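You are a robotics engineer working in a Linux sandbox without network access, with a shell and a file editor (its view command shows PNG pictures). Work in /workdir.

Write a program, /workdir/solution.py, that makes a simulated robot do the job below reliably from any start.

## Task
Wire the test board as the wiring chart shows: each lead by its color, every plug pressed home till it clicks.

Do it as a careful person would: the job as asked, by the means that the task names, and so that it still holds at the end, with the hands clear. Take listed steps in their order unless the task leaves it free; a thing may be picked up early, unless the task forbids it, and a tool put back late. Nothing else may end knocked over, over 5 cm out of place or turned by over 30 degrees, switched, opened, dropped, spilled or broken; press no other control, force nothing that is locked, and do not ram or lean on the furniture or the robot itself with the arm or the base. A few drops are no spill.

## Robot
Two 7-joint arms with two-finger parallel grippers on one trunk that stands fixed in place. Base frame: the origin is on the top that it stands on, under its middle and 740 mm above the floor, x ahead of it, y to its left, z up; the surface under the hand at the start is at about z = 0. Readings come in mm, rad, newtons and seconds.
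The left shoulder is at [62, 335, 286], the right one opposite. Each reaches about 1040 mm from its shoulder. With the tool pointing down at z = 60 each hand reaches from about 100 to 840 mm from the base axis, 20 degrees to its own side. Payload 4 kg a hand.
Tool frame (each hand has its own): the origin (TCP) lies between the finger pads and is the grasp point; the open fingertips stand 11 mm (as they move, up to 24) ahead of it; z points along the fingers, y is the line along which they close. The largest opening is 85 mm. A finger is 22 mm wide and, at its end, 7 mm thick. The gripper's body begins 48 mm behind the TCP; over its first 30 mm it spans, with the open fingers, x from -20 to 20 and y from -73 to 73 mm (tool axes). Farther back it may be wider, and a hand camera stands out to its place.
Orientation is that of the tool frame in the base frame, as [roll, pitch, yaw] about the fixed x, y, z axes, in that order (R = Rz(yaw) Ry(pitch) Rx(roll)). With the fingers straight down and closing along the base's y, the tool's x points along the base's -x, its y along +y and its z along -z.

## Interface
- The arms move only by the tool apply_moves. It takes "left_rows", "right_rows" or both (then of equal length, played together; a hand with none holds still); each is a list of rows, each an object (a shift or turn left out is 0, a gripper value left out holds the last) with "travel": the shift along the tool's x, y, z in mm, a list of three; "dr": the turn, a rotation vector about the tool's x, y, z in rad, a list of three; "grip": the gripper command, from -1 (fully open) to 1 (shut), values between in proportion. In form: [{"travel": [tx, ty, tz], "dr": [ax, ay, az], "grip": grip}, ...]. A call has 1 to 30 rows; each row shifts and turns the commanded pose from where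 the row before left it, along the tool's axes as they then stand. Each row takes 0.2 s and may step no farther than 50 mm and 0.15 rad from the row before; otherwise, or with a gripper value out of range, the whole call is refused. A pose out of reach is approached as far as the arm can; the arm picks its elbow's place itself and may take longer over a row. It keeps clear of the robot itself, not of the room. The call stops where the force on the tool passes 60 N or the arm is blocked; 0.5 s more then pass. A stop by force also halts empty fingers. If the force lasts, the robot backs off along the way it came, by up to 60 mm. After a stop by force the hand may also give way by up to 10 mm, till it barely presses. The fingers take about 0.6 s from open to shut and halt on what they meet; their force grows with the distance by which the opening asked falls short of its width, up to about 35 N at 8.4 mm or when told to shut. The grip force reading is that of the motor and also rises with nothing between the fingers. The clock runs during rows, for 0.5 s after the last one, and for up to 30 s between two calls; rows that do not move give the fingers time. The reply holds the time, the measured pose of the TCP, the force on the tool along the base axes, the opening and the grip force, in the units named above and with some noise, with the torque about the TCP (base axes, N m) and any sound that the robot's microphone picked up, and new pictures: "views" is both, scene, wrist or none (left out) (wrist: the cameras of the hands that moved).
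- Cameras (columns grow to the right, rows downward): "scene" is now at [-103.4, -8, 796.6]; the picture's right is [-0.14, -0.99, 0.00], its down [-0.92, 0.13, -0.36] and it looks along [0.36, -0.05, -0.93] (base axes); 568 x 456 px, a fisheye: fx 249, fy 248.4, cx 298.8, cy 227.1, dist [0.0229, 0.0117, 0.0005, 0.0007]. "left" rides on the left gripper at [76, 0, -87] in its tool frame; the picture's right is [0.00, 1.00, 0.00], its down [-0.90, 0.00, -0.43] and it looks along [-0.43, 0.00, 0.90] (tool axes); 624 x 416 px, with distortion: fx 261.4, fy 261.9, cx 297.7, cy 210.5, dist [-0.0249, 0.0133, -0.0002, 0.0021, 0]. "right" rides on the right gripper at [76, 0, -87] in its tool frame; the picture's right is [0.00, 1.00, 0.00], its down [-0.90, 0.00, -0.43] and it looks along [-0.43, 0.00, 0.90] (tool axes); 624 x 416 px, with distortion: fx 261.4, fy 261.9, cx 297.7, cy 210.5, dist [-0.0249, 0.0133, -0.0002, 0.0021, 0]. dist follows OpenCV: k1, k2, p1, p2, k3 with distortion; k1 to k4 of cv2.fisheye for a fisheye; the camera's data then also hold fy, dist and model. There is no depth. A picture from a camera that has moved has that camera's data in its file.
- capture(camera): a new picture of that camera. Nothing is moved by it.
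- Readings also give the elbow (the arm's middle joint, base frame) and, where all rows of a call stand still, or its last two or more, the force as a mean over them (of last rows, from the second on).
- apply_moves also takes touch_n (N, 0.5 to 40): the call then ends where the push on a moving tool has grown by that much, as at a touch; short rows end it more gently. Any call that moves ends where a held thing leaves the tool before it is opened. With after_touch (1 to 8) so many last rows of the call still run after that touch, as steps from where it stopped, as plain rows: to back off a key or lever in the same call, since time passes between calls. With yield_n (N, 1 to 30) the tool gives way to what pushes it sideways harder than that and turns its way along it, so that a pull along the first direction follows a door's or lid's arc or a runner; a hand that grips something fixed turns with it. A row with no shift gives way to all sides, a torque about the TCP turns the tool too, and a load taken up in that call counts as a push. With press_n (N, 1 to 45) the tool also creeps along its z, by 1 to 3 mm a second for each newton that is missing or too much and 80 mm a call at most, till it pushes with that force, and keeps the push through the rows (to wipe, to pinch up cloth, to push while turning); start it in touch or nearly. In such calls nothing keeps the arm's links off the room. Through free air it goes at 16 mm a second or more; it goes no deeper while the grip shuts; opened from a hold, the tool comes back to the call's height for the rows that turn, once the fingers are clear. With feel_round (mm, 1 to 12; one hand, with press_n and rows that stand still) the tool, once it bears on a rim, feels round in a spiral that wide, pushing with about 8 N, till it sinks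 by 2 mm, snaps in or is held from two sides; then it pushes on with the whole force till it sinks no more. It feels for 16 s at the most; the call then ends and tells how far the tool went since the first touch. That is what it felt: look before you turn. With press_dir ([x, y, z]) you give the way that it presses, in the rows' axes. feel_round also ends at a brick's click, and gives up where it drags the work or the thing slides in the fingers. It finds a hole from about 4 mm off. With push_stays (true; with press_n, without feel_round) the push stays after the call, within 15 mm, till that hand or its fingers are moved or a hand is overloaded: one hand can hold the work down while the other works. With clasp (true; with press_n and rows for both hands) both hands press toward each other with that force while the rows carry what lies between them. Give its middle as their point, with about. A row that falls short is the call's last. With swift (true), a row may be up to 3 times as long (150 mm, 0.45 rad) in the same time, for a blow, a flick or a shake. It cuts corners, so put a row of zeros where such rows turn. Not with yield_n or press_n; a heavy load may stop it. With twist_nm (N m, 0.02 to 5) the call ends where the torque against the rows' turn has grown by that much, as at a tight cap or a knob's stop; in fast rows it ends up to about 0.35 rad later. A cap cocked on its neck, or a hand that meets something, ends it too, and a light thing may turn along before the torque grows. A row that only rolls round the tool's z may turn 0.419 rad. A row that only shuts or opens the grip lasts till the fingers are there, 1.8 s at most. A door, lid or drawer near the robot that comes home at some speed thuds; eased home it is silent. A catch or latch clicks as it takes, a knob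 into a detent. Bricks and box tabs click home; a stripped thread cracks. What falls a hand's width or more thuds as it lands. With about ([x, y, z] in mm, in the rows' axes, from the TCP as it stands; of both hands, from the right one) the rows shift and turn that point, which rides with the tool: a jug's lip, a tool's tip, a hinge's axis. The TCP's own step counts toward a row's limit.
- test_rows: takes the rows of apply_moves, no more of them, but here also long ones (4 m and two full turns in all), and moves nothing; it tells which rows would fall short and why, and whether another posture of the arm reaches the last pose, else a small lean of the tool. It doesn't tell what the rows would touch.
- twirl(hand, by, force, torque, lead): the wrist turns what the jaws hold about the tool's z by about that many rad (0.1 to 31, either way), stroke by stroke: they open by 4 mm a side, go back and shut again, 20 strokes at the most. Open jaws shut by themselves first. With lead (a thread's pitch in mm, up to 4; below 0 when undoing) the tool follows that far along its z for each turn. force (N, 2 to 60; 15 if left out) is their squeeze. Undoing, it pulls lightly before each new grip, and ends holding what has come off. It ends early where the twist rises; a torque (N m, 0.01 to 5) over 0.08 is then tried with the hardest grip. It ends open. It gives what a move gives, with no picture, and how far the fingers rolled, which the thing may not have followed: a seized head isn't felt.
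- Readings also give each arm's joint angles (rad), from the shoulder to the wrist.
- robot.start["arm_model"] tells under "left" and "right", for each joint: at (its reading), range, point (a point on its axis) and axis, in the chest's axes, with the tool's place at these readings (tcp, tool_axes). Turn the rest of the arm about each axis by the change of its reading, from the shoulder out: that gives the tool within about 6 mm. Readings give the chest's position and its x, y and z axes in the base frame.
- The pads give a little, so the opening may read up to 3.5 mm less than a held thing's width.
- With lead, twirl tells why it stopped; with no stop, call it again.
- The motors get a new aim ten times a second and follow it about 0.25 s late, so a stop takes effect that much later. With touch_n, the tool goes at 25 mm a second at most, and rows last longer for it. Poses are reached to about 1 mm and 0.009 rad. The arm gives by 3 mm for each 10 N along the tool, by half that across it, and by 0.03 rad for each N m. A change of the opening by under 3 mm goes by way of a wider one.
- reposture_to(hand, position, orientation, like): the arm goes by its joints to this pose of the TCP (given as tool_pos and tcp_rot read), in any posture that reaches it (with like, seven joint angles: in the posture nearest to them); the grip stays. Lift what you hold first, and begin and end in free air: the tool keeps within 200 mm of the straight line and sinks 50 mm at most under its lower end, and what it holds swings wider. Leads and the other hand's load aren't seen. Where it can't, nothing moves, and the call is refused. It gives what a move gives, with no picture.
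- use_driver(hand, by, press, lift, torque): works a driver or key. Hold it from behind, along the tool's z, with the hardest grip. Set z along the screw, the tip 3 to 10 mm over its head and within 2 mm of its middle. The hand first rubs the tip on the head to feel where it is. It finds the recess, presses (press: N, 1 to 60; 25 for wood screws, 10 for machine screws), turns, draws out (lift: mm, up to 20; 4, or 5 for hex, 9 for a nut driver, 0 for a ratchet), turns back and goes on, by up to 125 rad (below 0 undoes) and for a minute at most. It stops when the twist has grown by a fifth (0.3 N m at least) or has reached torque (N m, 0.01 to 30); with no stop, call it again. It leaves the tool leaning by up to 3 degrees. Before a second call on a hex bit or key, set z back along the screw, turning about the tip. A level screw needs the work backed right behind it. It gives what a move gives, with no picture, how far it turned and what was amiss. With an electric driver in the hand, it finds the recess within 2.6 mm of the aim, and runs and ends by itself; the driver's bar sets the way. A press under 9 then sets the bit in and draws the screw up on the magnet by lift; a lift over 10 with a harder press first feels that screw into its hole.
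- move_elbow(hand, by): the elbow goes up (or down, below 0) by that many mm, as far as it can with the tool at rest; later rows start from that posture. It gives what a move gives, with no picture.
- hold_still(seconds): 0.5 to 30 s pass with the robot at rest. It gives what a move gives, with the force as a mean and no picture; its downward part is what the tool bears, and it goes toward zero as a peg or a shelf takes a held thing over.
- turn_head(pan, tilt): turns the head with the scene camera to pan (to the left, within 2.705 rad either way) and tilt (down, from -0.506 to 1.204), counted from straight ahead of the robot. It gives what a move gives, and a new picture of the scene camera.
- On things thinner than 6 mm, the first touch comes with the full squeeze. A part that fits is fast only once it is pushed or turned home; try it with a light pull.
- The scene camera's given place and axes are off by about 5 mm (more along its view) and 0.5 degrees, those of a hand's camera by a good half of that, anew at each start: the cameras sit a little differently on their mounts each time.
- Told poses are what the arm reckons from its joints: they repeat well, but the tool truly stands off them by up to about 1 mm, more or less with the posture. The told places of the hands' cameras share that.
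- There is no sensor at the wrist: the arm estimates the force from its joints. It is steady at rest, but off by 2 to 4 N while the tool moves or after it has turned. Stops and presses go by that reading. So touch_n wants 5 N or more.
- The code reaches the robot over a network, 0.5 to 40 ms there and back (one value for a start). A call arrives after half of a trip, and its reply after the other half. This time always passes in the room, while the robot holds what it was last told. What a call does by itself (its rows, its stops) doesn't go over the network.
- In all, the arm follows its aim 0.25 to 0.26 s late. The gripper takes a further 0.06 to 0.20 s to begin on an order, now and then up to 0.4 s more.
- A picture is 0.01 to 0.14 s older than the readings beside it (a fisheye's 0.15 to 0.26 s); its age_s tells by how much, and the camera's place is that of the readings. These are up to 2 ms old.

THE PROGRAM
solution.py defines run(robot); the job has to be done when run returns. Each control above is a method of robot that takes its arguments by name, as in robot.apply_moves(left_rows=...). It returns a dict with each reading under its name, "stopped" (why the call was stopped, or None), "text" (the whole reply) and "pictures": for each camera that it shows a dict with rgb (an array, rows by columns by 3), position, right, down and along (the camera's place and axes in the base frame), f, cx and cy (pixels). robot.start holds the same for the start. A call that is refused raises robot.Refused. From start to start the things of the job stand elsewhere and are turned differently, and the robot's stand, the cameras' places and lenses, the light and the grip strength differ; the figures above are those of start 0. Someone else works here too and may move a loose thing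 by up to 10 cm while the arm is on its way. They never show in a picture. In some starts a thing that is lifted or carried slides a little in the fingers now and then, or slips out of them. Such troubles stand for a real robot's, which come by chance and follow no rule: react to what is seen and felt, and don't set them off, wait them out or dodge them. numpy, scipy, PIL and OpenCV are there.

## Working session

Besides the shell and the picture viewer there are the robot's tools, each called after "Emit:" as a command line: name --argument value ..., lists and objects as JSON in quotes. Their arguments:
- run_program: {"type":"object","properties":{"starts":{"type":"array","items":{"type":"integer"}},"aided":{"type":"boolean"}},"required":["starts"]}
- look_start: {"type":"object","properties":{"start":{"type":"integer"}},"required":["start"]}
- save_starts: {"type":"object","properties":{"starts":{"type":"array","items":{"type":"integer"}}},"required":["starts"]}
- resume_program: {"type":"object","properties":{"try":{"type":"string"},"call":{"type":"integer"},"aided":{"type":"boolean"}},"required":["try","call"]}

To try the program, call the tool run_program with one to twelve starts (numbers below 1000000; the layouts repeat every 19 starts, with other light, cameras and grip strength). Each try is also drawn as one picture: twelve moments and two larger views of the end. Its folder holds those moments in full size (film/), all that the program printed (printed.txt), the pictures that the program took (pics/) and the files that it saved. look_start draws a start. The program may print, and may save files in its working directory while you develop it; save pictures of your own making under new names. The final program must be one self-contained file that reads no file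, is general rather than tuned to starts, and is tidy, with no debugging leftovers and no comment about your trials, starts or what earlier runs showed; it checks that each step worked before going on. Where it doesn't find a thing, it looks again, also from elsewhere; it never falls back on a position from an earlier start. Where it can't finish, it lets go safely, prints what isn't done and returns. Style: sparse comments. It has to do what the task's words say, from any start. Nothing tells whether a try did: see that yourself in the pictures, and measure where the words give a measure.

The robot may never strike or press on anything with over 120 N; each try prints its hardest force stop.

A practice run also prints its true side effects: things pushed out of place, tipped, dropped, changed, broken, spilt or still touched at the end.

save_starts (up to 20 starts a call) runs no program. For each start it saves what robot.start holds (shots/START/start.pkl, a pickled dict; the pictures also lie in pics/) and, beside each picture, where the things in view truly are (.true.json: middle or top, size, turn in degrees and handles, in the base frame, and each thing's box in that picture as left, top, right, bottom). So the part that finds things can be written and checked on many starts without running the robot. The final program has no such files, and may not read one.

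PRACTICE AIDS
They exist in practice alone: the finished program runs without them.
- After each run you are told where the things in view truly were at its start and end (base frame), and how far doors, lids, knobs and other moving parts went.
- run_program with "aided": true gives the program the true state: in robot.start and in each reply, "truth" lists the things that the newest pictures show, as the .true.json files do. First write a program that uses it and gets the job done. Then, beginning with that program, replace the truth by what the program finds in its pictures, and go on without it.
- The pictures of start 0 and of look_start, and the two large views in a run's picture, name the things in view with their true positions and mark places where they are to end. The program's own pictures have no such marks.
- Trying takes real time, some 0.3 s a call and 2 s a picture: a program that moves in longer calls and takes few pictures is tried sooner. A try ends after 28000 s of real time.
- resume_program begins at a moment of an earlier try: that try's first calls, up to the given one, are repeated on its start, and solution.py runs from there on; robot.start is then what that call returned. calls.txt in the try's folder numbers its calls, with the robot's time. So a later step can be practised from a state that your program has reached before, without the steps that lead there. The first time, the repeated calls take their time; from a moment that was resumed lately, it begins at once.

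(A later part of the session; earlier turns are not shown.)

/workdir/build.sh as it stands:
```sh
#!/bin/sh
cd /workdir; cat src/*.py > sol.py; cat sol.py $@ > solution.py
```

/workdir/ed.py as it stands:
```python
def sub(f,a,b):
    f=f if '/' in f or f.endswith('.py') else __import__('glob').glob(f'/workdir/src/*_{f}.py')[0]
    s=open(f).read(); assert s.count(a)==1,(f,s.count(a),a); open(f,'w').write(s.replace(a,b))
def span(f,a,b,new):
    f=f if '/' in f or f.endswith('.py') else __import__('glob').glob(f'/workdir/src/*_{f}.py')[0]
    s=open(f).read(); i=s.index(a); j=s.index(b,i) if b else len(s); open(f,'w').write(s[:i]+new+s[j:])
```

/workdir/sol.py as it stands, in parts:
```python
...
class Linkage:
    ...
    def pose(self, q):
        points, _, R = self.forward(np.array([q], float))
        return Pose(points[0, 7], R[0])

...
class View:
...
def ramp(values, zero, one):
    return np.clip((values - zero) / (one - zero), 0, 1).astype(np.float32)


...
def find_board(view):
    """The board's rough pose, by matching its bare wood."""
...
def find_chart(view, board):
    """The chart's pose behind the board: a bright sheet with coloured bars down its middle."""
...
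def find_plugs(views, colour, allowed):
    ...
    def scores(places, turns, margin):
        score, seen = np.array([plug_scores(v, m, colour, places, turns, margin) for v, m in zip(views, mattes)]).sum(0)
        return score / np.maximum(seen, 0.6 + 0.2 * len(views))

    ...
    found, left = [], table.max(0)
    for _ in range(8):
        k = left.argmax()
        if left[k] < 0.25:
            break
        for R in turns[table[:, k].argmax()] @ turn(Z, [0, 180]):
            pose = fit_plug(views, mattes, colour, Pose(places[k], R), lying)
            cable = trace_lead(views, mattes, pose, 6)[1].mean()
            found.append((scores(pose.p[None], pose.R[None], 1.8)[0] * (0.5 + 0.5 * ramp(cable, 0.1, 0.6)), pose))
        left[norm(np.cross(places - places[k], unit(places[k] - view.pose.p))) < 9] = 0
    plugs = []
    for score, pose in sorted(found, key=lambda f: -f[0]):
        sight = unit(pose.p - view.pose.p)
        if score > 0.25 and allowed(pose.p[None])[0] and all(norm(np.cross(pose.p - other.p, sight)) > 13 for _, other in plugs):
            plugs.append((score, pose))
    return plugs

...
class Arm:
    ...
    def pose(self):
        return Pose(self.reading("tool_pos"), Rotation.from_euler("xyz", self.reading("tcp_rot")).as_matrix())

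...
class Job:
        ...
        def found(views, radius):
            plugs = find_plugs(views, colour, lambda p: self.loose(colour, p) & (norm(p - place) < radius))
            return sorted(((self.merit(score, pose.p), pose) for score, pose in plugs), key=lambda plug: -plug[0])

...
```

```bash
cat /tmp/bash_jobs.1000/197f85984434/std*
```

```text
real	12m47.393s
user	22m56.205s
sys	0m3.924s
995 [0.6 0.7] [2.  2.7]
[34.2 57.8 61. ] [291 528 568] [359 629 672]
0 56 red ['-', '0.87 e1 z8 p-0.0', '0.87 e1 z8 p-0.0']
0 62 blue ['-', '0.66 e3 z7 p0.0', '0.66 e3 z7 p0.0']
0 102 blue ['-', '0.76 e5 z8 p-0.1', '0.76 e5 z8 p-0.1']
0 104 blue ['0.94 e3 z7 p-0.0', '0.82 e3 z7 p-0.0', '0.82 e3 z7 p-0.0']
0 145 white ['-', '0.81 e1 z7 p-0.0', '0.81 e1 z7 p-0.0']
0 186 white ['-', '0.85 e2 z8 p-0.0', '0.85 e2 z8 p-0.0']
0 229 red ['-', '0.87 e1 z7 p0.0', '0.87 e1 z7 p0.0']
0 269 red ['-', '0.94 e1 z11 p-0.2', '0.94 e1 z11 p-0.2']
0 322 yellow ['-', '0.87 e5 z10 p0.1', '0.87 e5 z10 p0.1']
0 361 yellow ['-', '0.85 e3 z10 p0.0', '0.85 e3 z10 p0.0']
0 404 green ['-', '0.87 e3 z9 p0.1', '0.87 e3 z9 p0.1']
0 446 green ['-', '0.32 e11 z8 p-0.0', '0.91 e2 z20 p-0.8']
0 449 green ['0.52 e155 z9 p-0.0', '0.91 e1 z19 p-0.8', '0.91 e1 z19 p-0.8']
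0 451 green ['0.25 e5 z17 p-0.1', '0.25 e5 z17 p-0.1', '0.79 e1 z19 p-0.7']
0 483 green ['0.33 e16 z7 p-0.0', '0.32 e7 z9 p0.1', '0.54 e1 z16 p-0.6']
11 55 red ['-', '0.82 e3 z9 p0.1', '0.83 e45 z49 p-0.8']
11 93 red ['-', '0.93 e2 z7 p0.0', '0.93 e2 z7 p0.0']
11 144 blue ['-', '0.82 e2 z8 p-0.0', '0.82 e2 z8 p-0.0']
11 183 blue ['-', '0.89 e2 z9 p-0.1', '0.89 e2 z9 p-0.1']
11 227 white ['-', '0.83 e1 z7 p-0.0', '0.83 e1 z7 p-0.0']
11 266 white ['-', '0.76 e5 z8 p0.0', '0.76 e5 z8 p0.0']
11 316 yellow ['-', '0.86 e3 z9 p0.1', '0.86 e3 z9 p0.1']
11 356 yellow ['-', '0.93 e1 z10 p-0.1', '0.93 e1 z10 p-0.1']
11 399 green ['-', '0.90 e2 z5 p0.0', '0.90 e2 z5 p0.0']
11 439 green ['-', '0.91 e1 z7 p0.0', '0.91 e1 z7 p0.0']
13 53 red ['-', '0.86 e1 z8 p0.0', '0.86 e1 z8 p0.0']
13 95 red ['-', '0.94 e1 z7 p-0.0', '0.94 e1 z7 p-0.0']
13 140 blue ['-', '0.83 e2 z8 p0.0', '0.83 e2 z8 p0.0']
13 181 blue ['-', '0.79 e2 z9 p-0.0', '0.79 e2 z9 p-0.0']
13 224 white ['-', '0.88 e2 z8 p0.0', '0.88 e2 z8 p0.0']
13 294 white ['-', '0.70 e4 z9 p0.1', '0.70 e4 z9 p0.1']
13 407 white ['0.99 e2 z8 p-0.1', '-', '-']
13 428 white ['1.00 e2 z8 p-0.1', '0.42 e48 z17 p0.1', '0.42 e48 z17 p0.1']
13 472 yellow ['-', '0.87 e4 z9 p0.2', '0.87 e4 z9 p0.2']
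13 513 yellow ['-', '0.88 e3 z10 p0.1', '0.88 e3 z10 p0.1']
13 561 green ['-', '0.87 e4 z10 p0.1', '0.87 e4 z10 p0.1']
13 601 green ['-', '0.88 e3 z9 p-0.1', '0.88 e3 z9 p-0.1']
15 55 red ['-', '0.94 e1 z8 p-0.0', '0.94 e1 z8 p-0.0']
15 94 red ['-', '0.95 e1 z10 p-0.1', '0.95 e1 z10 p-0.1']
15 136 blue ['-', '0.96 e2 z8 p0.1', '0.96 e2 z8 p0.1']
15 174 blue ['-', '0.86 e3 z11 p-0.2', '0.86 e3 z11 p-0.2']
15 216 white ['-', '0.80 e2 z7 p-0.0', '0.80 e2 z7 p-0.0']
15 254 white ['-', '0.90 e2 z9 p0.1', '0.90 e2 z9 p0.1']
15 298 yellow ['-', '0.87 e2 z8 p0.0', '0.87 e2 z8 p0.0']
15 339 yellow ['-', '0.81 e2 z11 p-0.1', '0.81 e2 z11 p-0.1']
15 386 green ['-', '0.85 e4 z10 p-0.1', '0.97 e6 z12 p-0.0']
15 389 green ['0.82 e3 z7 p0.0', '0.69 e3 z7 p-0.0', '0.88 e3 z7 p-0.0']
15 424 green ['-', '0.52 e4 z10 p0.1', '0.92 e4 z10 p0.1']
15 426 green ['0.64 e1 z7 p0.0', '0.54 e1 z7 p0.0', '0.89 e1 z7 p0.0']
15 428 green ['0.54 e1 z7 p0.0', '0.54 e1 z7 p0.0', '0.94 e1 z7 p0.0']
15 458 green ['-', '0.54 e3 z8 p0.0', '0.95 e3 z8 p0.0']
15 461 green ['0.52 e2 z7 p0.0', '0.52 e2 z7 p0.0', '0.93 e2 z7 p0.0']
15 463 green ['0.63 e1 z7 p0.0', '0.53 e1 z7 p0.0', '0.94 e1 z7 p0.0']
15 469 green ['0.73 e2 z8 p-0.0', '0.55 e2 z8 p-0.0', '0.97 e2 z8 p-0.0']
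16 55 red ['-', '0.96 e1 z7 p0.1', '0.96 e1 z7 p0.1']
16 94 red ['-', '0.95 e2 z10 p-0.2', '0.95 e2 z10 p-0.2']
16 137 blue ['-', '0.70 e2 z8 p-0.1', '0.70 e2 z8 p-0.1']
16 139 blue ['0.94 e1 z8 p0.0', '0.77 e1 z8 p-0.0', '0.77 e1 z8 p-0.0']
16 175 blue ['-', '0.86 e1 z9 p-0.0', '0.86 e1 z9 p-0.0']
16 218 white ['-', '0.84 e2 z7 p0.0', '0.84 e2 z7 p0.0']
16 259 white ['-', '0.75 e2 z8 p-0.0', '0.75 e2 z8 p-0.0']
16 303 yellow ['-', '0.85 e2 z8 p0.0', '0.85 e2 z8 p0.0']
16 344 yellow ['-', '0.96 e2 z8 p-0.0', '0.96 e2 z8 p-0.0']
16 390 green ['-', '0.82 e3 z8 p0.0', '0.82 e3 z8 p0.0']
16 429 green ['-', '0.95 e3 z7 p0.0', '0.95 e3 z7 p0.0']
17 54 red ['-', '0.93 e2 z9 p0.0', '0.93 e2 z9 p0.0']
17 95 red ['-', '0.95 e1 z9 p-0.1', '0.95 e1 z9 p-0.1']
17 139 blue ['-', '0.79 e3 z9 p0.1', '0.79 e3 z9 p0.1']
17 141 blue ['0.97 e3 z8 p-0.0', '0.86 e3 z8 p-0.0', '0.86 e3 z8 p-0.0']
17 178 blue ['-', '0.86 e2 z9 p-0.0', '0.86 e2 z9 p-0.0']
17 222 white ['-', '0.83 e1 z7 p-0.0', '0.83 e1 z7 p-0.0']
17 264 white ['-', '0.84 e4 z7 p-0.0', '0.84 e4 z7 p-0.0']
17 309 yellow ['-', '0.88 e4 z10 p0.2', '0.88 e4 z10 p0.2']
17 350 yellow ['-', '0.79 e3 z9 p-0.0', '0.79 e3 z9 p-0.0']
17 352 yellow ['0.99 e3 z9 p0.0', '0.86 e3 z10 p0.1', '0.86 e3 z10 p0.1']
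17 396 green ['-', '0.84 e2 z8 p0.0', '0.84 e2 z8 p0.0']
17 436 green ['-', '0.96 e3 z9 p0.0', '0.96 e3 z9 p0.0']
18 54 red ['-', '0.86 e1 z7 p0.0', '0.86 e1 z7 p0.0']
18 94 red ['-', '0.91 e3 z8 p-0.0', '0.91 e3 z8 p-0.0']
18 139 blue ['-', '0.87 e2 z8 p0.0', '0.87 e2 z8 p0.0']
18 179 blue ['-', '0.85 e1 z8 p-0.0', '0.85 e1 z8 p-0.0']
18 221 white ['-', '0.86 e1 z7 p-0.0', '0.86 e1 z7 p-0.0']
18 263 white ['-', '0.82 e4 z12 p-0.2', '0.82 e4 z12 p-0.2']
18 308 yellow ['-', '0.84 e3 z9 p0.0', '0.84 e3 z9 p0.0']
18 346 yellow ['-', '0.72 e4 z12 p0.2', '0.72 e4 z12 p0.2']
18 395 green ['-', '0.87 e3 z9 p0.1', '0.87 e3 z9 p0.1']
18 437 green ['-', '0.95 e4 z9 p0.0', '0.95 e4 z9 p0.0']
21 54 red ['-', '0.87 e1 z8 p-0.0', '0.87 e1 z8 p-0.0']
21 95 red ['-', '0.95 e2 z8 p-0.1', '0.95 e2 z8 p-0.1']
21 141 blue ['-', '0.81 e2 z8 p0.0', '0.82 e2 z8 p0.0']
21 181 blue ['-', '0.79 e2 z14 p-0.0', '0.83 e2 z14 p-0.0']
21 204 blue ['-', '0.85 e2 z8 p-0.1', '0.85 e2 z8 p-0.1']
21 247 white ['-', '0.86 e1 z7 p0.0', '0.86 e1 z7 p0.0']
21 274 white ['-', '0.83 e3 z8 p-0.0', '0.83 e3 z8 p-0.0']
21 314 white ['-', '0.85 e2 z9 p0.1', '0.85 e2 z9 p0.1']
21 330 white ['0.79 e1 z8 p0.0', '0.61 e2 z9 p0.0', '0.61 e2 z9 p0.0']
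21 362 white ['0.97 e1 z7 p-0.0', '-', '-']
21 412 white ['-', '0.76 e3 z7 p0.0', '0.76 e3 z7 p0.0']
21 458 yellow ['-', '0.88 e3 z9 p0.0', '0.88 e3 z9 p0.0']
21 498 yellow ['-', '0.86 e1 z10 p-0.1', '0.86 e1 z10 p-0.1']
21 543 green ['-', '0.85 e1 z7 p0.0', '0.85 e1 z7 p0.0']
21 546 green ['0.95 e2 z8 p0.1', '0.84 e1 z8 p0.0', '0.84 e1 z8 p0.0']
21 560 green ['-', '1.00 e2 z7 p-0.0', '1.00 e2 z7 p-0.0']
21 601 green ['-', '0.94 e3 z9 p0.1', '0.94 e3 z9 p0.1']
24 54 red ['-', '0.90 e1 z7 p0.1', '0.90 e1 z7 p0.1']
24 57 red ['0.95 e2 z7 p0.0', '0.82 e1 z8 p0.1', '0.82 e1 z8 p0.1']
24 95 red ['-', '0.94 e1 z11 p-0.3', '0.94 e1 z11 p-0.3']
24 139 blue ['-', '0.63 e1 z8 p0.0', '0.63 e1 z8 p0.0']
24 141 blue ['0.97 e1 z7 p-0.0', '0.75 e2 z7 p0.0', '0.75 e2 z7 p0.0']
24 178 blue ['-', '0.79 e1 z9 p-0.0', '0.79 e1 z9 p-0.0']
24 180 blue ['0.95 e2 z9 p0.1', '0.85 e2 z9 p-0.1', '0.85 e2 z9 p-0.1']
24 222 white ['-', '0.78 e3 z7 p0.0', '0.78 e3 z7 p0.0']
24 261 white ['-', '1.00 e2 z8 p-0.0', '1.00 e2 z8 p-0.0']
24 305 yellow ['-', '0.87 e4 z10 p-0.1', '0.87 e4 z10 p-0.1']
24 344 yellow ['-', '0.87 e3 z10 p0.1', '0.87 e3 z10 p0.1']
24 389 green ['-', '0.93 e2 z7 p0.1', '0.93 e2 z7 p0.1']
24 429 green ['-', '0.89 e3 z11 p-0.2', '0.89 e3 z11 p-0.2']
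24 451 green ['-', '0.92 e7 z18 p-0.1', '0.92 e7 z18 p-0.1']
24 473 green ['-', '0.93 e2 z7 p0.0', '0.93 e2 z7 p0.0']
26 57 red ['-', '0.83 e2 z8 p-0.0', '0.83 e2 z8 p-0.0']
26 98 red ['-', '0.62 e2 z11 p-0.3', '0.62 e2 z11 p-0.3']
26 186 blue ['-', '0.96 e2 z8 p0.0', '0.96 e2 z8 p0.0']
26 226 blue ['-', '0.85 e1 z9 p-0.0', '0.85 e1 z9 p-0.0']
26 270 white ['-', '0.88 e2 z7 p-0.0', '0.88 e2 z7 p-0.0']
26 285 white ['-', '0.84 e3 z7 p-0.0', '0.84 e3 z7 p-0.0']
26 300 white ['-', '0.96 e2 z7 p0.0', '0.96 e2 z7 p0.0']
26 317 yellow ['-', '0.87 e3 z9 p0.0', '0.87 e3 z9 p0.0']
26 356 yellow ['-', '0.71 e2 z9 p0.1', '0.71 e2 z9 p0.1']
26 358 yellow ['0.97 e1 z7 p-0.0', '0.77 e3 z9 p0.1', '0.77 e3 z9 p0.1']
26 403 green ['-', '0.90 e2 z7 p0.0', '0.90 e2 z7 p0.0']
26 442 green ['-', '0.94 e1 z8 p-0.0', '0.94 e1 z8 p-0.0']
26 491 white ['-', '0.80 e2 z6 p0.0', '0.80 e2 z6 p0.0']
26 493 white ['1.00 e2 z7 p0.0', '0.86 e2 z6 p0.0', '0.86 e2 z6 p0.0']
26 506 white ['-', '0.84 e2 z7 p0.0', '0.84 e2 z7 p0.0']
26 530 white ['1.00 e2 z7 p-0.0', '0.62 e2 z8 p-0.1', '0.62 e2 z8 p-0.1']
4 55 red ['-', '0.85 e2 z9 p-0.1', '0.85 e2 z9 p-0.1']
4 64 blue ['-', '0.65 e3 z10 p-0.2', '0.65 e3 z10 p-0.2']
4 102 blue ['-', '0.83 e2 z8 p-0.0', '0.83 e2 z8 p-0.0']
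4 108 white ['-', '0.63 e1 z7 p-0.0', '0.63 e1 z7 p-0.0']
4 147 white ['-', '0.85 e3 z9 p-0.0', '0.85 e3 z9 p-0.0']
4 190 yellow ['-', '0.64 e3 z8 p0.1', '0.64 e3 z8 p0.1']
4 227 blue ['-', '0.88 e2 z7 p-0.0', '0.88 e2 z7 p-0.0']
4 266 yellow ['-', '0.47 e2 z8 p-0.0', '0.52 e3 z9 p-0.1']
4 268 yellow ['0.74 e3 z12 p-0.3', '0.63 e2 z10 p-0.2', '0.65 e2 z12 p-0.3']
4 287 yellow ['-', '0.67 e4 z8 p-0.1', '0.67 e4 z8 p-0.1']
4 289 yellow ['0.88 e3 z12 p-0.3', '0.75 e3 z12 p-0.3', '0.75 e3 z12 p-0.3']
4 358 yellow ['-', '0.86 e10 z9 p0.1', '0.86 e10 z9 p0.1']
4 361 yellow ['0.41 e6 z21 p0.1', '0.88 e3 z19 p-0.6', '0.87 e3 z19 p-0.6']
4 364 yellow ['0.46 e4 z17 p0.2', '0.49 e3 z18 p0.2', '0.94 e3 z18 p-0.7']
4 391 yellow ['0.97 e2 z10 p-0.2', '-', '-']
4 432 green ['-', '0.88 e4 z11 p0.0', '0.88 e4 z11 p0.0']
4 470 green ['-', '0.86 e2 z9 p-0.1', '0.86 e2 z9 p-0.1']
4 510 red ['-', '0.85 e2 z8 p-0.1', '0.85 e2 z8 p-0.1']
4 550 red ['-', '0.90 e1 z10 p-0.2', '0.90 e1 z10 p-0.2']
9 57 red ['-', '0.82 e2 z7 p-0.0', '0.82 e2 z7 p-0.0']
9 98 red ['-', '0.92 e2 z7 p0.0', '0.92 e2 z7 p0.0']
9 116 red ['-', '0.96 e2 z6 p-0.0', '0.96 e2 z6 p-0.0']
9 160 blue ['-', '0.85 e3 z9 p0.1', '0.85 e3 z9 p0.1']
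9 198 blue ['-', '0.62 e2 z9 p0.0', '0.62 e2 z9 p0.0']
9 213 blue ['-', '0.75 e2 z10 p-0.1', '0.75 e2 z10 p-0.1']
9 273 blue ['0.77 e2 z7 p0.0', '0.45 e2 z7 p0.0', '0.45 e2 z7 p0.0']
9 356 blue ['-', '0.89 e1 z9 p0.0', '0.89 e1 z9 p0.0']
9 396 white ['-', '0.88 e2 z7 p0.0', '0.88 e2 z7 p0.0']
9 436 white ['-', '0.86 e2 z9 p-0.1', '0.86 e2 z9 p-0.1']
9 478 yellow ['-', '0.94 e1 z7 p0.1', '0.94 e1 z7 p0.1']
9 517 yellow ['-', '0.71 e2 z7 p-0.0', '0.71 e2 z7 p-0.0']
9 561 green ['-', '0.80 e3 z8 p-0.1', '0.80 e3 z8 p-0.1']
9 603 green ['-', '0.89 e2 z8 p0.1', '0.89 e2 z8 p0.1']
9 627 green ['0.77 e3 z7 p-0.0', '-', '-']
19 60 red ['-', '0.86 e3 z9 p-0.1', '0.86 e3 z9 p-0.1']
19 66 blue ['-', '0.65 e2 z7 p-0.0', '0.65 e2 z7 p-0.0']
19 105 blue ['-', '0.57 e8 z10 p-0.3', '0.57 e8 z10 p-0.3']
19 107 blue ['0.89 e5 z4 p0.0', '0.52 e5 z4 p0.0', '0.52 e5 z4 p0.0']
19 149 white ['-', '0.87 e1 z7 p0.0', '0.87 e1 z7 p0.0']
19 188 white ['-', '0.92 e2 z9 p-0.0', '0.92 e2 z9 p-0.0']
19 233 red ['-', '0.99 e1 z8 p-0.0', '0.99 e1 z8 p-0.0']
19 273 red ['-', '0.94 e3 z7 p0.0', '0.94 e3 z7 p0.0']
19 317 yellow ['-', '0.82 e5 z9 p-0.0', '0.82 e5 z9 p-0.0']
19 319 yellow ['0.96 e3 z7 p0.0', '0.82 e3 z8 p0.2', '0.82 e3 z8 p0.2']
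19 356 yellow ['-', '0.68 e5 z10 p0.0', '0.72 e5 z10 p0.0']
19 358 yellow ['0.76 e6 z10 p0.1', '0.59 e6 z10 p0.1', '0.60 e6 z10 p0.1']
19 399 green ['-', '0.94 e3 z7 p0.0', '0.94 e3 z7 p0.0']
19 439 green ['-', '0.88 e3 z8 p-0.1', '0.88 e3 z8 p-0.1']
20 53 red ['-', '0.91 e1 z7 p0.0', '0.91 e1 z7 p0.0']
20 93 red ['-', '0.96 e2 z11 p-0.2', '0.96 e2 z11 p-0.2']
20 182 blue ['-', '0.83 e4 z9 p-0.1', '0.83 e4 z9 p-0.1']
20 222 blue ['-', '0.82 e2 z9 p-0.1', '0.82 e2 z9 p-0.1']
20 224 blue ['0.95 e2 z9 p-0.0', '0.84 e2 z9 p-0.1', '0.84 e2 z9 p-0.1']
20 266 white ['-', '0.87 e1 z7 p0.0', '0.87 e1 z7 p0.0']
20 308 white ['-', '0.87 e0 z9 p-0.1', '0.87 e0 z9 p-0.1']
20 353 yellow ['-', '0.74 e2 z8 p-0.0', '0.74 e2 z8 p-0.0']
20 372 yellow ['-', '0.89 e2 z8 p0.0', '0.89 e2 z8 p0.0']
20 397 yellow ['0.91 e3 z19 p0.1', '-', '-']
20 470 yellow ['-', '0.25 e15 z44 p0.2', '0.55 e3 z32 p-0.7']
20 472 yellow ['-', '0.39 e9 z38 p-0.2', '0.51 e13 z42 p0.8']
20 476 yellow ['0.38 e3 z32 p-0.6', '0.37 e3 z32 p-0.6', '0.59 e3 z33 p-0.6']
20 545 yellow ['-', '-', '0.71 e12 z21 p-0.8']
20 548 yellow ['0.57 e4 z31 p-0.3', '0.42 e4 z31 p-0.3', '0.55 e2 z30 p-0.8']
20 551 yellow ['-', '-', '0.48 e2 z30 p-0.8']
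20 571 green ['-', '0.63 e2 z8 p-0.1', '0.63 e2 z8 p-0.1']
20 610 green ['-', '0.95 e2 z10 p-0.2', '0.95 e2 z10 p-0.2']
20 655 yellow ['-', '0.67 e2 z25 p-0.4', '0.67 e2 z25 p-0.4']
20 695 yellow ['0.60 e2 z24 p0.2', '0.49 e7 z20 p-0.0', '0.58 e3 z24 p-0.5']
20 697 yellow ['0.69 e3 z26 p-0.5', '0.70 e3 z26 p-0.5', '0.58 e4 z29 p-0.8']
20 699 yellow ['-', '0.47 e4 z29 p0.0', '0.94 e2 z26 p-0.5']
20 701 yellow ['0.94 e2 z26 p-0.5', '0.77 e3 z27 p-0.4', '0.89 e2 z27 p-0.4']
20 715 yellow ['-', '0.75 e9 z15 p-0.1', '0.77 e9 z15 p-0.1']
20 723 yellow ['0.37 e2 z23 p-0.3', '0.40 e2 z23 p-0.3', '0.62 e2 z23 p-0.3']
20 752 yellow ['0.49 e3 z21 p-0.0', '-', '0.25 e23 z29 p0.1']
20 762 yellow ['0.49 e13 z54 p0.1', '0.32 e12 z55 p0.3', '0.33 e2 z23 p-0.3']
20 764 yellow ['0.29 e3 z24 p-0.2', '0.36 e3 z24 p-0.2', '0.46 e3 z24 p-0.2']
20 784 yellow ['0.66 e3 z22 p-0.2', '0.48 e3 z22 p-0.2', '-']
20 786 yellow ['0.68 e3 z22 p-0.1', '0.68 e3 z22 p-0.1', '0.48 e6 z26 p-0.5']
22 53 red ['-', '0.86 e1 z7 p0.0', '0.86 e1 z7 p0.0']
22 63 blue ['-', '0.66 e2 z8 p0.0', '0.66 e2 z8 p0.0']
22 71 white ['-', '0.65 e2 z7 p-0.0', '0.65 e2 z7 p-0.0']
22 112 white ['-', '0.92 e1 z8 p-0.0', '0.92 e1 z8 p-0.0']
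22 157 yellow ['-', '0.87 e5 z10 p0.2', '0.87 e5 z10 p0.2']
22 170 yellow ['-', '0.99 e3 z8 p0.1', '0.99 e3 z8 p0.1']
22 210 yellow ['-', '0.86 e4 z10 p-0.1', '0.86 e4 z10 p-0.1']
22 243 yellow ['-', '0.85 e2 z8 p-0.1', '0.85 e2 z8 p-0.1']
22 268 yellow ['0.75 e5 z8 p0.0', '0.61 e47 z23 p-1.0', '0.63 e47 z24 p-1.0']
22 281 yellow ['-', '0.95 e4 z7 p-0.0', '0.95 e4 z7 p-0.0']
22 315 yellow ['-', '0.83 e5 z11 p0.3', '0.83 e5 z11 p0.3']
22 397 yellow ['-', '0.70 e2 z9 p-0.0', '0.79 e2 z9 p-0.0']
22 399 yellow ['0.67 e5 z8 p0.0', '0.54 e5 z8 p-0.0', '0.54 e5 z8 p-0.0']
22 427 green ['-', '0.87 e2 z8 p0.0', '0.86 e2 z8 p0.1']
22 468 green ['-', '0.60 e4 z10 p-0.2', '0.81 e4 z10 p-0.2']
22 470 green ['0.69 e3 z10 p-0.2', '0.61 e3 z10 p-0.2', '0.86 e3 z10 p-0.2']
22 472 green ['0.67 e3 z10 p-0.2', '0.65 e3 z10 p-0.2', '0.89 e3 z10 p-0.2']
22 501 green ['-', '0.78 e4 z11 p-0.3', '0.87 e4 z11 p-0.3']
22 504 green ['0.61 e3 z10 p-0.2', '0.62 e3 z11 p-0.1', '0.85 e3 z11 p-0.1']
22 506 green ['0.65 e3 z10 p-0.2', '0.63 e3 z10 p-0.2', '0.87 e3 z10 p-0.2']
22 508 green ['-', '0.68 e3 z10 p-0.2', '0.88 e3 z10 p-0.2']
22 510 green ['0.62 e3 z11 p-0.2', '0.60 e4 z11 p-0.2', '0.83 e4 z11 p-0.2']
22 512 green ['0.60 e4 z11 p-0.2', '0.58 e4 z11 p-0.2', '0.74 e4 z11 p-0.2']
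22 514 green ['-', '0.65 e4 z10 p-0.2', '0.78 e4 z10 p-0.2']
22 516 green ['0.64 e3 z10 p-0.2', '0.51 e4 z10 p-0.2', '0.78 e4 z10 p-0.2']
22 519 green ['0.52 e3 z10 p-0.2', '0.52 e3 z10 p-0.2', '0.87 e3 z10 p-0.2']
22 548 green ['-', '0.76 e4 z10 p-0.3', '0.81 e4 z10 p-0.2']
22 551 green ['0.54 e3 z10 p-0.2', '0.62 e3 z11 p-0.3', '0.89 e3 z11 p-0.3']
22 553 green ['0.62 e3 z11 p-0.2', '0.61 e3 z11 p-0.2', '0.88 e3 z11 p-0.2']
22 600 red ['-', '0.85 e1 z8 p-0.0', '0.85 e1 z8 p-0.0']
22 641 red ['-', '0.93 e3 z12 p0.0', '0.93 e3 z12 p0.0']
22 688 yellow ['-', '0.50 e4 z11 p0.1', '0.50 e4 z11 p0.1']
22 691 yellow ['0.96 e3 z9 p-0.0', '0.65 e2 z9 p-0.0', '0.65 e2 z9 p-0.0']
22 732 blue ['-', '0.83 e3 z9 p0.1', '0.83 e3 z9 p0.1']
22 773 blue ['-', '0.68 e1 z12 p-0.2', '0.74 e1 z12 p-0.2']
22 776 blue ['0.95 e2 z13 p-0.3', '0.84 e2 z12 p-0.3', '0.85 e2 z12 p-0.3']
23 56 red ['-', '0.83 e3 z9 p-0.1', '0.83 e3 z8 p-0.1']
23 64 blue ['-', '0.64 e3 z8 p-0.0', '0.64 e3 z8 p-0.0']
23 103 blue ['-', '0.76 e1 z7 p-0.0', '0.76 e1 z7 p-0.0']
23 105 blue ['0.95 e1 z8 p-0.0', '0.83 e1 z8 p-0.0', '0.83 e1 z8 p-0.0']
23 109 white ['-', '0.62 e2 z7 p-0.0', '0.62 e2 z7 p-0.0']
23 149 white ['-', '0.90 e2 z9 p0.0', '0.90 e2 z9 p0.0']
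23 193 yellow ['-', '0.71 e4 z9 p-0.0', '0.70 e5 z10 p0.1']
23 229 blue ['-', '0.87 e2 z7 p0.0', '0.87 e2 z7 p0.0']
23 270 yellow ['-', '0.71 e5 z7 p-0.0', '0.66 e4 z8 p-0.0']
23 292 yellow ['-', '0.68 e4 z16 p0.0', '0.65 e6 z19 p0.0']
23 328 yellow ['-', '0.60 e3 z9 p0.0', '0.60 e3 z9 p0.0']
23 347 yellow ['-', '0.78 e2 z9 p-0.2', '0.78 e2 z9 p-0.2']
23 380 yellow ['-', '0.69 e2 z8 p0.0', '0.69 e2 z8 p0.0']
23 410 green ['-', '0.87 e4 z9 p0.2', '0.87 e4 z9 p0.2']
23 449 green ['-', '0.87 e3 z8 p0.0', '0.87 e3 z8 p0.0']
23 492 red ['-', '0.86 e3 z10 p-0.2', '0.86 e3 z10 p-0.2']
23 495 red ['0.98 e1 z8 p0.1', '0.87 e2 z7 p0.0', '0.87 e2 z7 p0.0']
23 533 red ['-', '0.93 e2 z10 p-0.2', '0.93 e2 z10 p-0.2']
23 613 yellow ['-', '0.86 e2 z9 p0.1', '0.86 e2 z9 p0.1']
23 615 yellow ['0.96 e2 z8 p0.0', '0.82 e3 z9 p0.0', '0.83 e3 z9 p0.0']
23 699 blue ['-', '0.69 e3 z22 p-0.0', '0.91 e3 z22 p-0.0']
23 721 blue ['-', '0.37 e3 z10 p-0.1', '0.55 e3 z10 p-0.1']
23 723 blue ['0.96 e3 z9 p-0.0', '0.52 e3 z9 p-0.0', '0.69 e3 z9 p-0.0']
23 766 yellow ['-', '0.91 e1 z12 p-0.3', '0.91 e1 z12 p-0.3']
23 788 yellow ['-', '0.88 e2 z7 p-0.0', '0.88 e2 z7 p-0.0']
23 790 yellow ['0.85 e2 z7 p-0.0', '0.74 e2 z8 p-0.1', '0.74 e2 z8 p-0.1']
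25 62 red ['-', '1.00 e2 z9 p-0.1', '1.00 e2 z9 p-0.1']
25 103 red ['-', '0.95 e2 z9 p-0.0', '0.95 e2 z9 p-0.0']
25 148 blue ['-', '0.84 e2 z8 p0.1', '0.84 e2 z8 p0.1']
25 192 blue ['-', '0.71 e2 z7 p-0.0', '0.71 e2 z7 p-0.0']
25 194 blue ['0.92 e3 z9 p-0.0', '0.77 e2 z9 p-0.0', '0.77 e2 z9 p-0.0']
25 230 blue ['0.98 e3 z7 p-0.0', '-', '-']
25 235 white ['-', '0.68 e2 z7 p-0.0', '0.68 e2 z7 p-0.0']
25 276 white ['-', '0.90 e2 z18 p-0.6', '0.90 e2 z18 p-0.6']
25 279 white ['0.71 e6 z20 p-0.5', '0.83 e2 z18 p-0.6', '0.83 e2 z18 p-0.6']
25 314 blue ['-', '0.74 e1 z9 p0.0', '0.74 e1 z9 p0.0']
25 316 blue ['0.96 e1 z10 p-0.1', '0.80 e2 z10 p-0.1', '0.80 e2 z10 p-0.1']
25 354 yellow ['-', '0.98 e2 z8 p0.0', '0.98 e2 z8 p0.0']
25 394 yellow ['-', '0.92 e2 z11 p-0.2', '0.92 e2 z11 p-0.2']
25 416 yellow ['-', '0.50 e3 z10 p0.2', '0.50 e3 z10 p0.2']
25 418 yellow ['0.89 e3 z10 p-0.2', '0.68 e3 z10 p-0.2', '0.68 e3 z10 p-0.2']
25 460 green ['-', '0.87 e5 z9 p-0.1', '0.87 e5 z9 p-0.1']
25 489 green ['-', '0.98 e3 z9 p0.1', '0.98 e3 z9 p0.1']
25 549 green ['-', '0.92 e1 z12 p-0.4', '0.92 e1 z12 p-0.4']
27 55 red ['-', '0.79 e2 z7 p-0.0', '0.79 e2 z7 p-0.0']
27 79 red ['0.93 e2 z8 p0.0', '-', '-']
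27 116 red ['-', '0.72 e2 z12 p-0.4', '0.72 e2 z12 p-0.4']
27 119 red ['0.56 e2 z13 p-0.3', '0.73 e1 z11 p-0.4', '0.73 e1 z11 p-0.4']
27 174 red ['0.97 e1 z9 p-0.1', '-', '-']
27 216 blue ['-', '0.67 e1 z7 p0.0', '0.66 e1 z7 p0.0']
27 219 blue ['0.97 e1 z6 p0.0', '0.78 e1 z6 p0.0', '0.78 e1 z6 p0.0']
27 255 blue ['-', '0.83 e2 z9 p-0.1', '0.83 e2 z9 p-0.1']
27 296 white ['-', '0.26 e999 z8 p0.0', '0.61 e999 z80 p-0.8']
27 350 white ['-', '0.29 e999 z7 p-0.0', '0.51 e990 z23 p-1.0']
27 357 white ['-', '-', '0.65 e318 z51 p-1.0']
27 364 white ['-', '0.31 e992 z55 p0.0', '0.66 e966 z62 p-1.0']
27 436 white ['-', '0.32 e474 z54 p0.0', '0.66 e469 z71 p-0.9']
27 519 yellow ['-', '0.96 e2 z7 p-0.0', '0.96 e2 z7 p-0.0']
27 559 yellow ['-', '0.73 e3 z9 p-0.2', '0.73 e3 z9 p-0.2']
27 604 green ['-', '0.88 e2 z7 p-0.0', '0.88 e2 z7 p-0.0']
27 607 green ['0.63 e3 z7 p-0.0', '0.92 e2 z7 p-0.0', '0.92 e2 z7 p-0.0']
27 609 green ['0.62 e4 z8 p0.0', '0.98 e2 z8 p0.0', '0.98 e2 z8 p0.0']
27 657 green ['-', '0.68 e3 z7 p-0.0', '0.68 e3 z7 p-0.0']
27 660 green ['0.60 e4 z7 p-0.0', '0.92 e2 z7 p-0.0', '0.92 e2 z7 p-0.0']
27 662 green ['0.63 e3 z7 p0.0', '0.98 e2 z7 p0.0', '0.98 e2 z7 p0.0']
27 713 green ['-', '0.68 e3 z7 p0.0', '0.68 e3 z7 p0.0']
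27 715 green ['0.54 e2 z9 p0.1', '0.92 e3 z8 p0.0', '0.92 e3 z8 p0.0']
27 717 green ['0.60 e3 z7 p-0.0', '0.98 e2 z7 p0.0', '0.98 e2 z7 p0.0']
27 819 white ['0.53 e398 z57 p-0.1', '0.41 e401 z55 p-0.2', '0.42 e401 z55 p-0.2']
27 934 green ['-', '0.68 e3 z7 p0.0', '0.68 e3 z7 p0.0']
27 936 green ['0.55 e3 z9 p0.1', '0.92 e3 z8 p0.0', '0.92 e3 z8 p0.0']
27 938 green ['0.58 e5 z9 p0.0', '0.98 e3 z8 p0.0', '0.98 e3 z8 p0.0']
27 987 green ['-', '0.68 e3 z7 p-0.0', '0.68 e3 z7 p-0.0']
27 989 green ['0.61 e3 z9 p0.1', '0.91 e2 z8 p0.1', '0.91 e2 z8 p0.1']
27 991 green ['0.67 e3 z7 p0.0', '0.97 e2 z7 p0.0', '0.97 e2 z7 p0.0']
27 1037 green ['-', '0.68 e3 z7 p-0.0', '0.68 e3 z7 p-0.0']
27 1039 green ['0.56 e2 z8 p0.1', '0.92 e3 z8 p0.0', '0.92 e3 z8 p0.0']
27 1041 green ['0.61 e3 z7 p-0.0', '0.98 e2 z7 p-0.0', '0.98 e2 z7 p-0.0']
27 1123 white ['0.57 e391 z66 p0.7', '0.38 e410 z51 p0.4', '0.38 e410 z51 p0.4']
27 1140 white ['-', '0.28 e999 z10 p-0.2', '0.64 e980 z69 p-0.9']
27 1193 white ['-', '0.16 e999 z7 p0.0', '0.63 e959 z62 p-1.0']
27 1276 green ['-', '0.68 e3 z7 p0.0', '0.68 e3 z7 p0.0']
27 1278 green ['0.53 e3 z9 p0.1', '0.91 e2 z7 p0.0', '0.91 e2 z7 p0.0']
27 1280 green ['0.62 e3 z7 p0.0', '0.98 e2 z7 p0.0', '0.98 e2 z7 p0.0']
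27 1328 green ['-', '0.68 e2 z7 p0.0', '0.68 e2 z7 p0.0']
27 1330 green ['0.56 e2 z8 p0.1', '0.92 e2 z8 p0.0', '0.92 e2 z8 p0.0']
27 1332 green ['0.58 e4 z9 p0.0', '0.98 e2 z7 p-0.0', '0.98 e2 z7 p-0.0']
27 1380 green ['-', '0.68 e3 z7 p-0.0', '0.68 e3 z7 p-0.0']
27 1382 green ['0.66 e2 z8 p0.0', '0.91 e3 z8 p0.0', '0.91 e3 z8 p0.0']
27 1384 green ['0.66 e3 z7 p0.0', '0.97 e2 z7 p-0.0', '0.97 e2 z7 p-0.0']
27 1477 white ['0.50 e992 z44 p0.0', '0.26 e974 z53 p0.0', '0.26 e974 z53 p0.0']
27 1597 white ['-', '-', '0.64 e495 z23 p-1.0']
27 1631 green ['-', '0.68 e3 z7 p-0.0', '0.68 e3 z7 p-0.0']
27 1633 green ['0.59 e2 z8 p0.1', '0.92 e3 z8 p0.0', '0.92 e3 z8 p0.0']
27 1635 green ['0.60 e4 z8 p-0.0', '0.98 e2 z8 p0.0', '0.98 e2 z8 p0.0']
27 1693 green ['-', '0.68 e3 z7 p0.0', '0.68 e3 z7 p0.0']
27 1695 green ['0.64 e2 z8 p0.1', '0.91 e3 z8 p0.0', '0.91 e3 z8 p0.0']
27 1697 green ['0.61 e4 z9 p0.0', '0.98 e2 z8 p-0.0', '0.98 e2 z8 p-0.0']
27 1748 green ['-', '0.68 e3 z7 p-0.0', '0.68 e3 z7 p-0.0']
27 1750 green ['0.64 e3 z8 p0.0', '0.92 e3 z8 p0.0', '0.92 e3 z8 p0.0']
27 1752 green ['0.66 e6 z11 p0.2', '0.98 e2 z8 p0.0', '0.98 e2 z8 p0.0']
28 58 red ['-', '0.82 e2 z8 p0.0', '0.82 e2 z8 p0.0']
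28 100 red ['-', '0.91 e3 z8 p-0.0', '0.91 e3 z8 p-0.0']
28 125 red ['0.93 e2 z8 p0.1', '-', '-']
28 168 blue ['-', '0.86 e3 z8 p0.1', '0.86 e3 z8 p0.1']
28 208 blue ['-', '0.78 e3 z8 p0.1', '0.78 e3 z8 p0.1']
28 246 blue ['0.95 e2 z9 p-0.0', '-', '-']
28 289 white ['-', '0.88 e1 z7 p0.0', '0.88 e1 z7 p0.0']
28 330 white ['-', '0.94 e3 z9 p-0.2', '0.94 e3 z9 p-0.2']
28 376 yellow ['-', '0.88 e3 z9 p0.1', '0.88 e3 z9 p0.1']
28 379 yellow ['0.95 e3 z8 p0.0', '0.83 e3 z7 p0.0', '0.83 e3 z7 p0.0']
28 418 yellow ['-', '0.92 e2 z11 p-0.2', '0.92 e2 z11 p-0.2']
28 462 green ['-', '0.86 e2 z7 p0.0', '0.86 e2 z7 p0.0']
28 539 green ['-', '0.79 e1 z8 p0.0', '0.79 e1 z8 p0.0']
31 55 red ['-', '0.84 e1 z8 p-0.0', '0.84 e1 z8 p-0.0']
31 93 red ['-', '0.94 e2 z8 p-0.0', '0.94 e2 z8 p-0.0']
31 138 blue ['-', '0.78 e2 z7 p0.1', '0.78 e2 z7 p0.1']
31 141 blue ['0.97 e2 z7 p-0.0', '0.84 e2 z7 p0.0', '0.84 e2 z7 p0.0']
31 177 blue ['-', '0.83 e2 z8 p-0.1', '0.83 e2 z8 p-0.1']
31 179 blue ['0.94 e2 z9 p-0.1', '0.83 e2 z9 p-0.1', '0.83 e2 z9 p-0.1']
31 200 blue ['0.95 e2 z7 p-0.0', '0.54 e2 z7 p-0.0', '0.54 e2 z7 p-0.0']
31 240 white ['-', '0.85 e1 z7 p-0.0', '0.85 e1 z7 p-0.0']
31 280 white ['-', '0.85 e3 z8 p-0.0', '0.85 e3 z8 p-0.0']
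31 326 yellow ['-', '0.95 e4 z10 p0.1', '0.95 e4 z10 p0.1']
31 375 blue ['-', '0.57 e4 z22 p0.1', '0.57 e4 z22 p0.1']
31 377 blue ['-', '0.65 e3 z24 p-0.4', '0.66 e3 z24 p-0.4']
31 412 blue ['0.75 e11 z52 p-0.1', '0.57 e11 z52 p-0.1', '0.64 e15 z49 p-0.9']
31 414 blue ['0.44 e4 z20 p-0.2', '0.37 e7 z17 p-0.1', '0.62 e4 z20 p-0.7']
31 420 blue ['0.45 e2 z24 p-0.4', '0.61 e2 z24 p-0.4', '0.61 e2 z24 p-0.4']
31 425 blue ['-', '0.53 e2 z23 p-0.4', '0.53 e2 z23 p-0.4']
31 427 blue ['0.94 e1 z23 p-0.4', '0.84 e1 z23 p-0.4', '0.85 e1 z23 p-0.4']
31 453 blue ['0.63 e6 z19 p-0.2', '-', '-']
31 455 blue ['0.36 e6 z18 p-0.1', '0.36 e6 z18 p-0.1', '0.86 e2 z24 p-0.9']
31 458 blue ['-', '0.30 e4 z19 p0.5', '0.81 e2 z24 p-0.8']
31 461 blue ['0.35 e5 z26 p-0.5', '0.31 e1 z23 p0.0', '0.88 e1 z23 p-0.8']
31 464 blue ['0.29 e4 z23 p0.7', '0.28 e4 z24 p0.7', '0.62 e4 z25 p-0.8']
31 492 blue ['-', '0.83 e3 z21 p0.0', '0.83 e3 z21 p0.0']
31 495 blue ['0.42 e8 z17 p-0.1', '0.40 e8 z17 p-0.1', '0.86 e2 z22 p-0.9']
31 498 blue ['0.35 e3 z21 p-0.0', '0.34 e3 z21 p-0.0', '0.88 e1 z23 p-0.9']
31 511 blue ['0.40 e2 z23 p0.0', '0.37 e2 z23 p0.0', '0.81 e1 z24 p-0.9']
31 513 blue ['-', '0.39 e3 z26 p-0.3', '0.90 e1 z23 p-0.9']
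31 515 blue ['0.38 e4 z26 p-0.1', '0.54 e1 z23 p-0.4', '0.88 e2 z22 p-0.9']
31 518 blue ['0.29 e3 z25 p-0.2', '0.27 e3 z25 p-0.2', '0.93 e1 z23 p-0.9']
31 521 yellow ['-', '0.86 e3 z11 p-0.2', '0.86 e3 z11 p-0.2']
31 597 blue ['0.34 e3 z20 p-0.0', '0.33 e3 z20 p-0.2', '0.90 e1 z23 p-0.9']
31 603 blue ['0.37 e27 z7 p0.0', '0.80 e1 z23 p-0.9', '0.52 e4 z20 p-0.8']
31 606 blue ['0.34 e7 z17 p0.2', '0.33 e7 z18 p0.2', '0.84 e2 z25 p-0.8']
31 678 blue ['-', '0.90 e2 z11 p-0.4', '0.90 e2 z11 p-0.4']
31 723 green ['-', '0.96 e3 z8 p0.0', '0.96 e3 z8 p0.0']
31 763 green ['-', '0.96 e4 z15 p-0.5', '0.96 e4 z14 p-0.5']
31 766 green ['0.83 e3 z17 p-0.4', '0.66 e3 z16 p-0.2', '0.70 e3 z16 p-0.2']
33 57 red ['-', '0.97 e1 z6 p0.0', '0.97 e1 z6 p0.0']
33 98 red ['-', '0.94 e1 z9 p-0.2', '0.94 e1 z9 p-0.2']
33 146 blue ['-', '0.85 e1 z8 p0.0', '0.85 e1 z8 p0.0']
33 187 blue ['-', '0.93 e2 z8 p-0.0', '0.93 e2 z8 p-0.0']
33 231 white ['-', '0.88 e1 z7 p0.0', '0.88 e1 z7 p0.0']
33 288 white ['-', '0.96 e3 z9 p-0.1', '0.98 e3 z9 p-0.1']
33 311 white ['0.91 e1 z11 p-0.2', '0.48 e48 z19 p0.2', '0.48 e48 z19 p0.2']
33 367 yellow ['-', '0.87 e5 z11 p0.2', '0.87 e5 z11 p0.2']
33 409 yellow ['-', '0.76 e2 z7 p0.0', '0.76 e2 z7 p0.0']
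33 454 green ['-', '0.86 e3 z9 p0.1', '0.86 e3 z9 p0.1']
33 496 green ['-', '0.93 e1 z9 p0.0', '0.93 e1 z9 p0.0']
44 61 red ['-', '1.00 e1 z7 p0.0', '1.00 e1 z7 p0.0']
44 103 red ['-', '0.89 e1 z8 p-0.0', '0.89 e1 z8 p-0.0']
44 149 blue ['-', '0.85 e1 z7 p0.0', '0.85 e1 z7 p0.0']
44 193 blue ['-', '0.84 e1 z7 p0.0', '0.84 e1 z7 p0.0']
44 233 blue ['0.97 e1 z8 p-0.0', '-', '-']
44 274 white ['-', '0.88 e1 z7 p0.0', '0.88 e1 z7 p0.0']
44 314 white ['-', '0.87 e3 z17 p-0.6', '0.87 e3 z17 p-0.6']
44 317 white ['0.73 e97 z58 p0.0', '0.85 e3 z17 p-0.6', '0.85 e3 z17 p-0.6']
44 340 white ['1.00 e1 z7 p0.0', '-', '-']
44 385 yellow ['-', '0.96 e4 z11 p-0.1', '0.96 e4 z11 p-0.1']
44 425 yellow ['-', '0.78 e2 z12 p-0.2', '0.78 e2 z12 p-0.2']
44 449 yellow ['0.85 e2 z8 p-0.0', '-', '-']
44 493 green ['-', '0.87 e4 z9 p0.2', '0.87 e1 z8 p0.0']
44 523 green ['-', '0.95 e1 z8 p-0.1', '0.95 e1 z8 p-0.1']
44 575 green ['-', '0.91 e4 z13 p-0.4', '0.91 e4 z13 p-0.4']
44 656 white ['0.27 e190 z8 p0.0', '0.36 e93 z50 p0.4', '0.54 e3 z49 p-1.0']
44 684 white ['-', '0.44 e55 z30 p-0.2', '0.52 e66 z54 p-1.0']
44 686 white ['0.57 e62 z59 p-0.1', '-', '0.37 e56 z20 p-0.8']
44 695 white ['-', '0.54 e54 z16 p-0.5', '0.34 e57 z22 p-0.9']
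44 697 white ['0.31 e61 z28 p-0.0', '0.64 e57 z17 p0.2', '0.64 e57 z17 p0.2']
44 725 white ['-', '0.29 e30 z41 p-0.2', '0.63 e2 z50 p-1.0']
44 820 white ['-', '0.46 e154 z18 p0.2', '0.57 e85 z62 p-0.1']
44 831 white ['-', '-', '0.57 e240 z91 p-0.8']
44 834 white ['0.48 e210 z22 p0.4', '-', '-']
44 863 white ['-', '0.30 e78 z54 p0.3', '0.63 e132 z21 p-0.8']
44 918 white ['-', '0.74 e49 z24 p-0.2', '0.73 e49 z24 p-0.2']
44 928 white ['-', '0.56 e171 z17 p0.1', '0.56 e171 z17 p0.1']
44 960 white ['0.50 e169 z27 p-0.3', '0.44 e169 z27 p-0.3', '0.35 e166 z20 p-0.8']
44 1014 white ['-', '0.44 e48 z28 p-0.1', '0.57 e84 z78 p-1.0']
44 1016 white ['0.62 e62 z61 p-0.1', '-', '0.37 e72 z23 p-0.9']
44 1056 white ['-', '0.33 e23 z47 p-0.0', '0.86 e1 z49 p-1.0']
44 1061 white ['0.43 e88 z59 p-0.3', '0.50 e90 z62 p-0.1', '0.70 e8 z51 p-0.8']
45 52 red ['-', '0.84 e1 z8 p-0.0', '0.84 e1 z8 p-0.0']
45 93 red ['-', '0.90 e3 z9 p-0.0', '0.90 e3 z9 p-0.0']
45 138 blue ['-', '0.86 e3 z8 p-0.1', '0.86 e3 z8 p-0.1']
45 177 blue ['-', '0.83 e3 z9 p-0.1', '0.83 e3 z9 p-0.1']
45 221 white ['-', '0.88 e2 z8 p0.0', '0.88 e2 z8 p0.0']
45 262 white ['-', '0.69 e8 z15 p-0.5', '0.69 e8 z15 p-0.5']
45 306 yellow ['-', '0.87 e4 z9 p0.0', '0.87 e3 z8 p-0.0']
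45 345 yellow ['-', '0.77 e4 z9 p0.2', '0.77 e4 z9 p0.2']
45 392 green ['-', '0.93 e2 z7 p0.0', '0.93 e2 z7 p0.0']
45 432 green ['-', '0.71 e0 z10 p-0.1', '0.71 e0 z10 p-0.1']
45 450 green ['-', '1.00 e4 z9 p0.1', '1.00 e4 z9 p0.1']
```

```bash
cd /workdir && python3 - <<'E'
from ed import *
sub('plug','''            found.append((scores(pose.p[None], pose.R[None], 1.8)[0] * (0.5 + 0.5 * ramp(cable, 0.1, 0.6)), pose))''','''            doubt = max(pose.p[2] - 30, 0) / 200 + (0.2 if colour == "white" else 0.05) * pose.R[2, 0] ** 2
            found.append((scores(pose.p[None], pose.R[None], 1.8)[0] * (0.5 + 0.5 * ramp(cable, 0.1, 0.6)) - doubt, pose))''')
E
cat > e6.py <<'E'

_ov=Job.overviews
def ov(self):
    for k,v in enumerate(_ov(self)):
        if k>2:
            b=find_board(v); c=b and find_chart(v,b); print(k,b and b.p,c and c.p)
            if k>3: yield v
Job.overviews=ov
Job.wire=lambda self:None
_d=debug
debug=lambda w,*a: None if w=='end' else _d(w,*a)
E
./build.sh dbg.py e6.py
```

```text
(no output)
```

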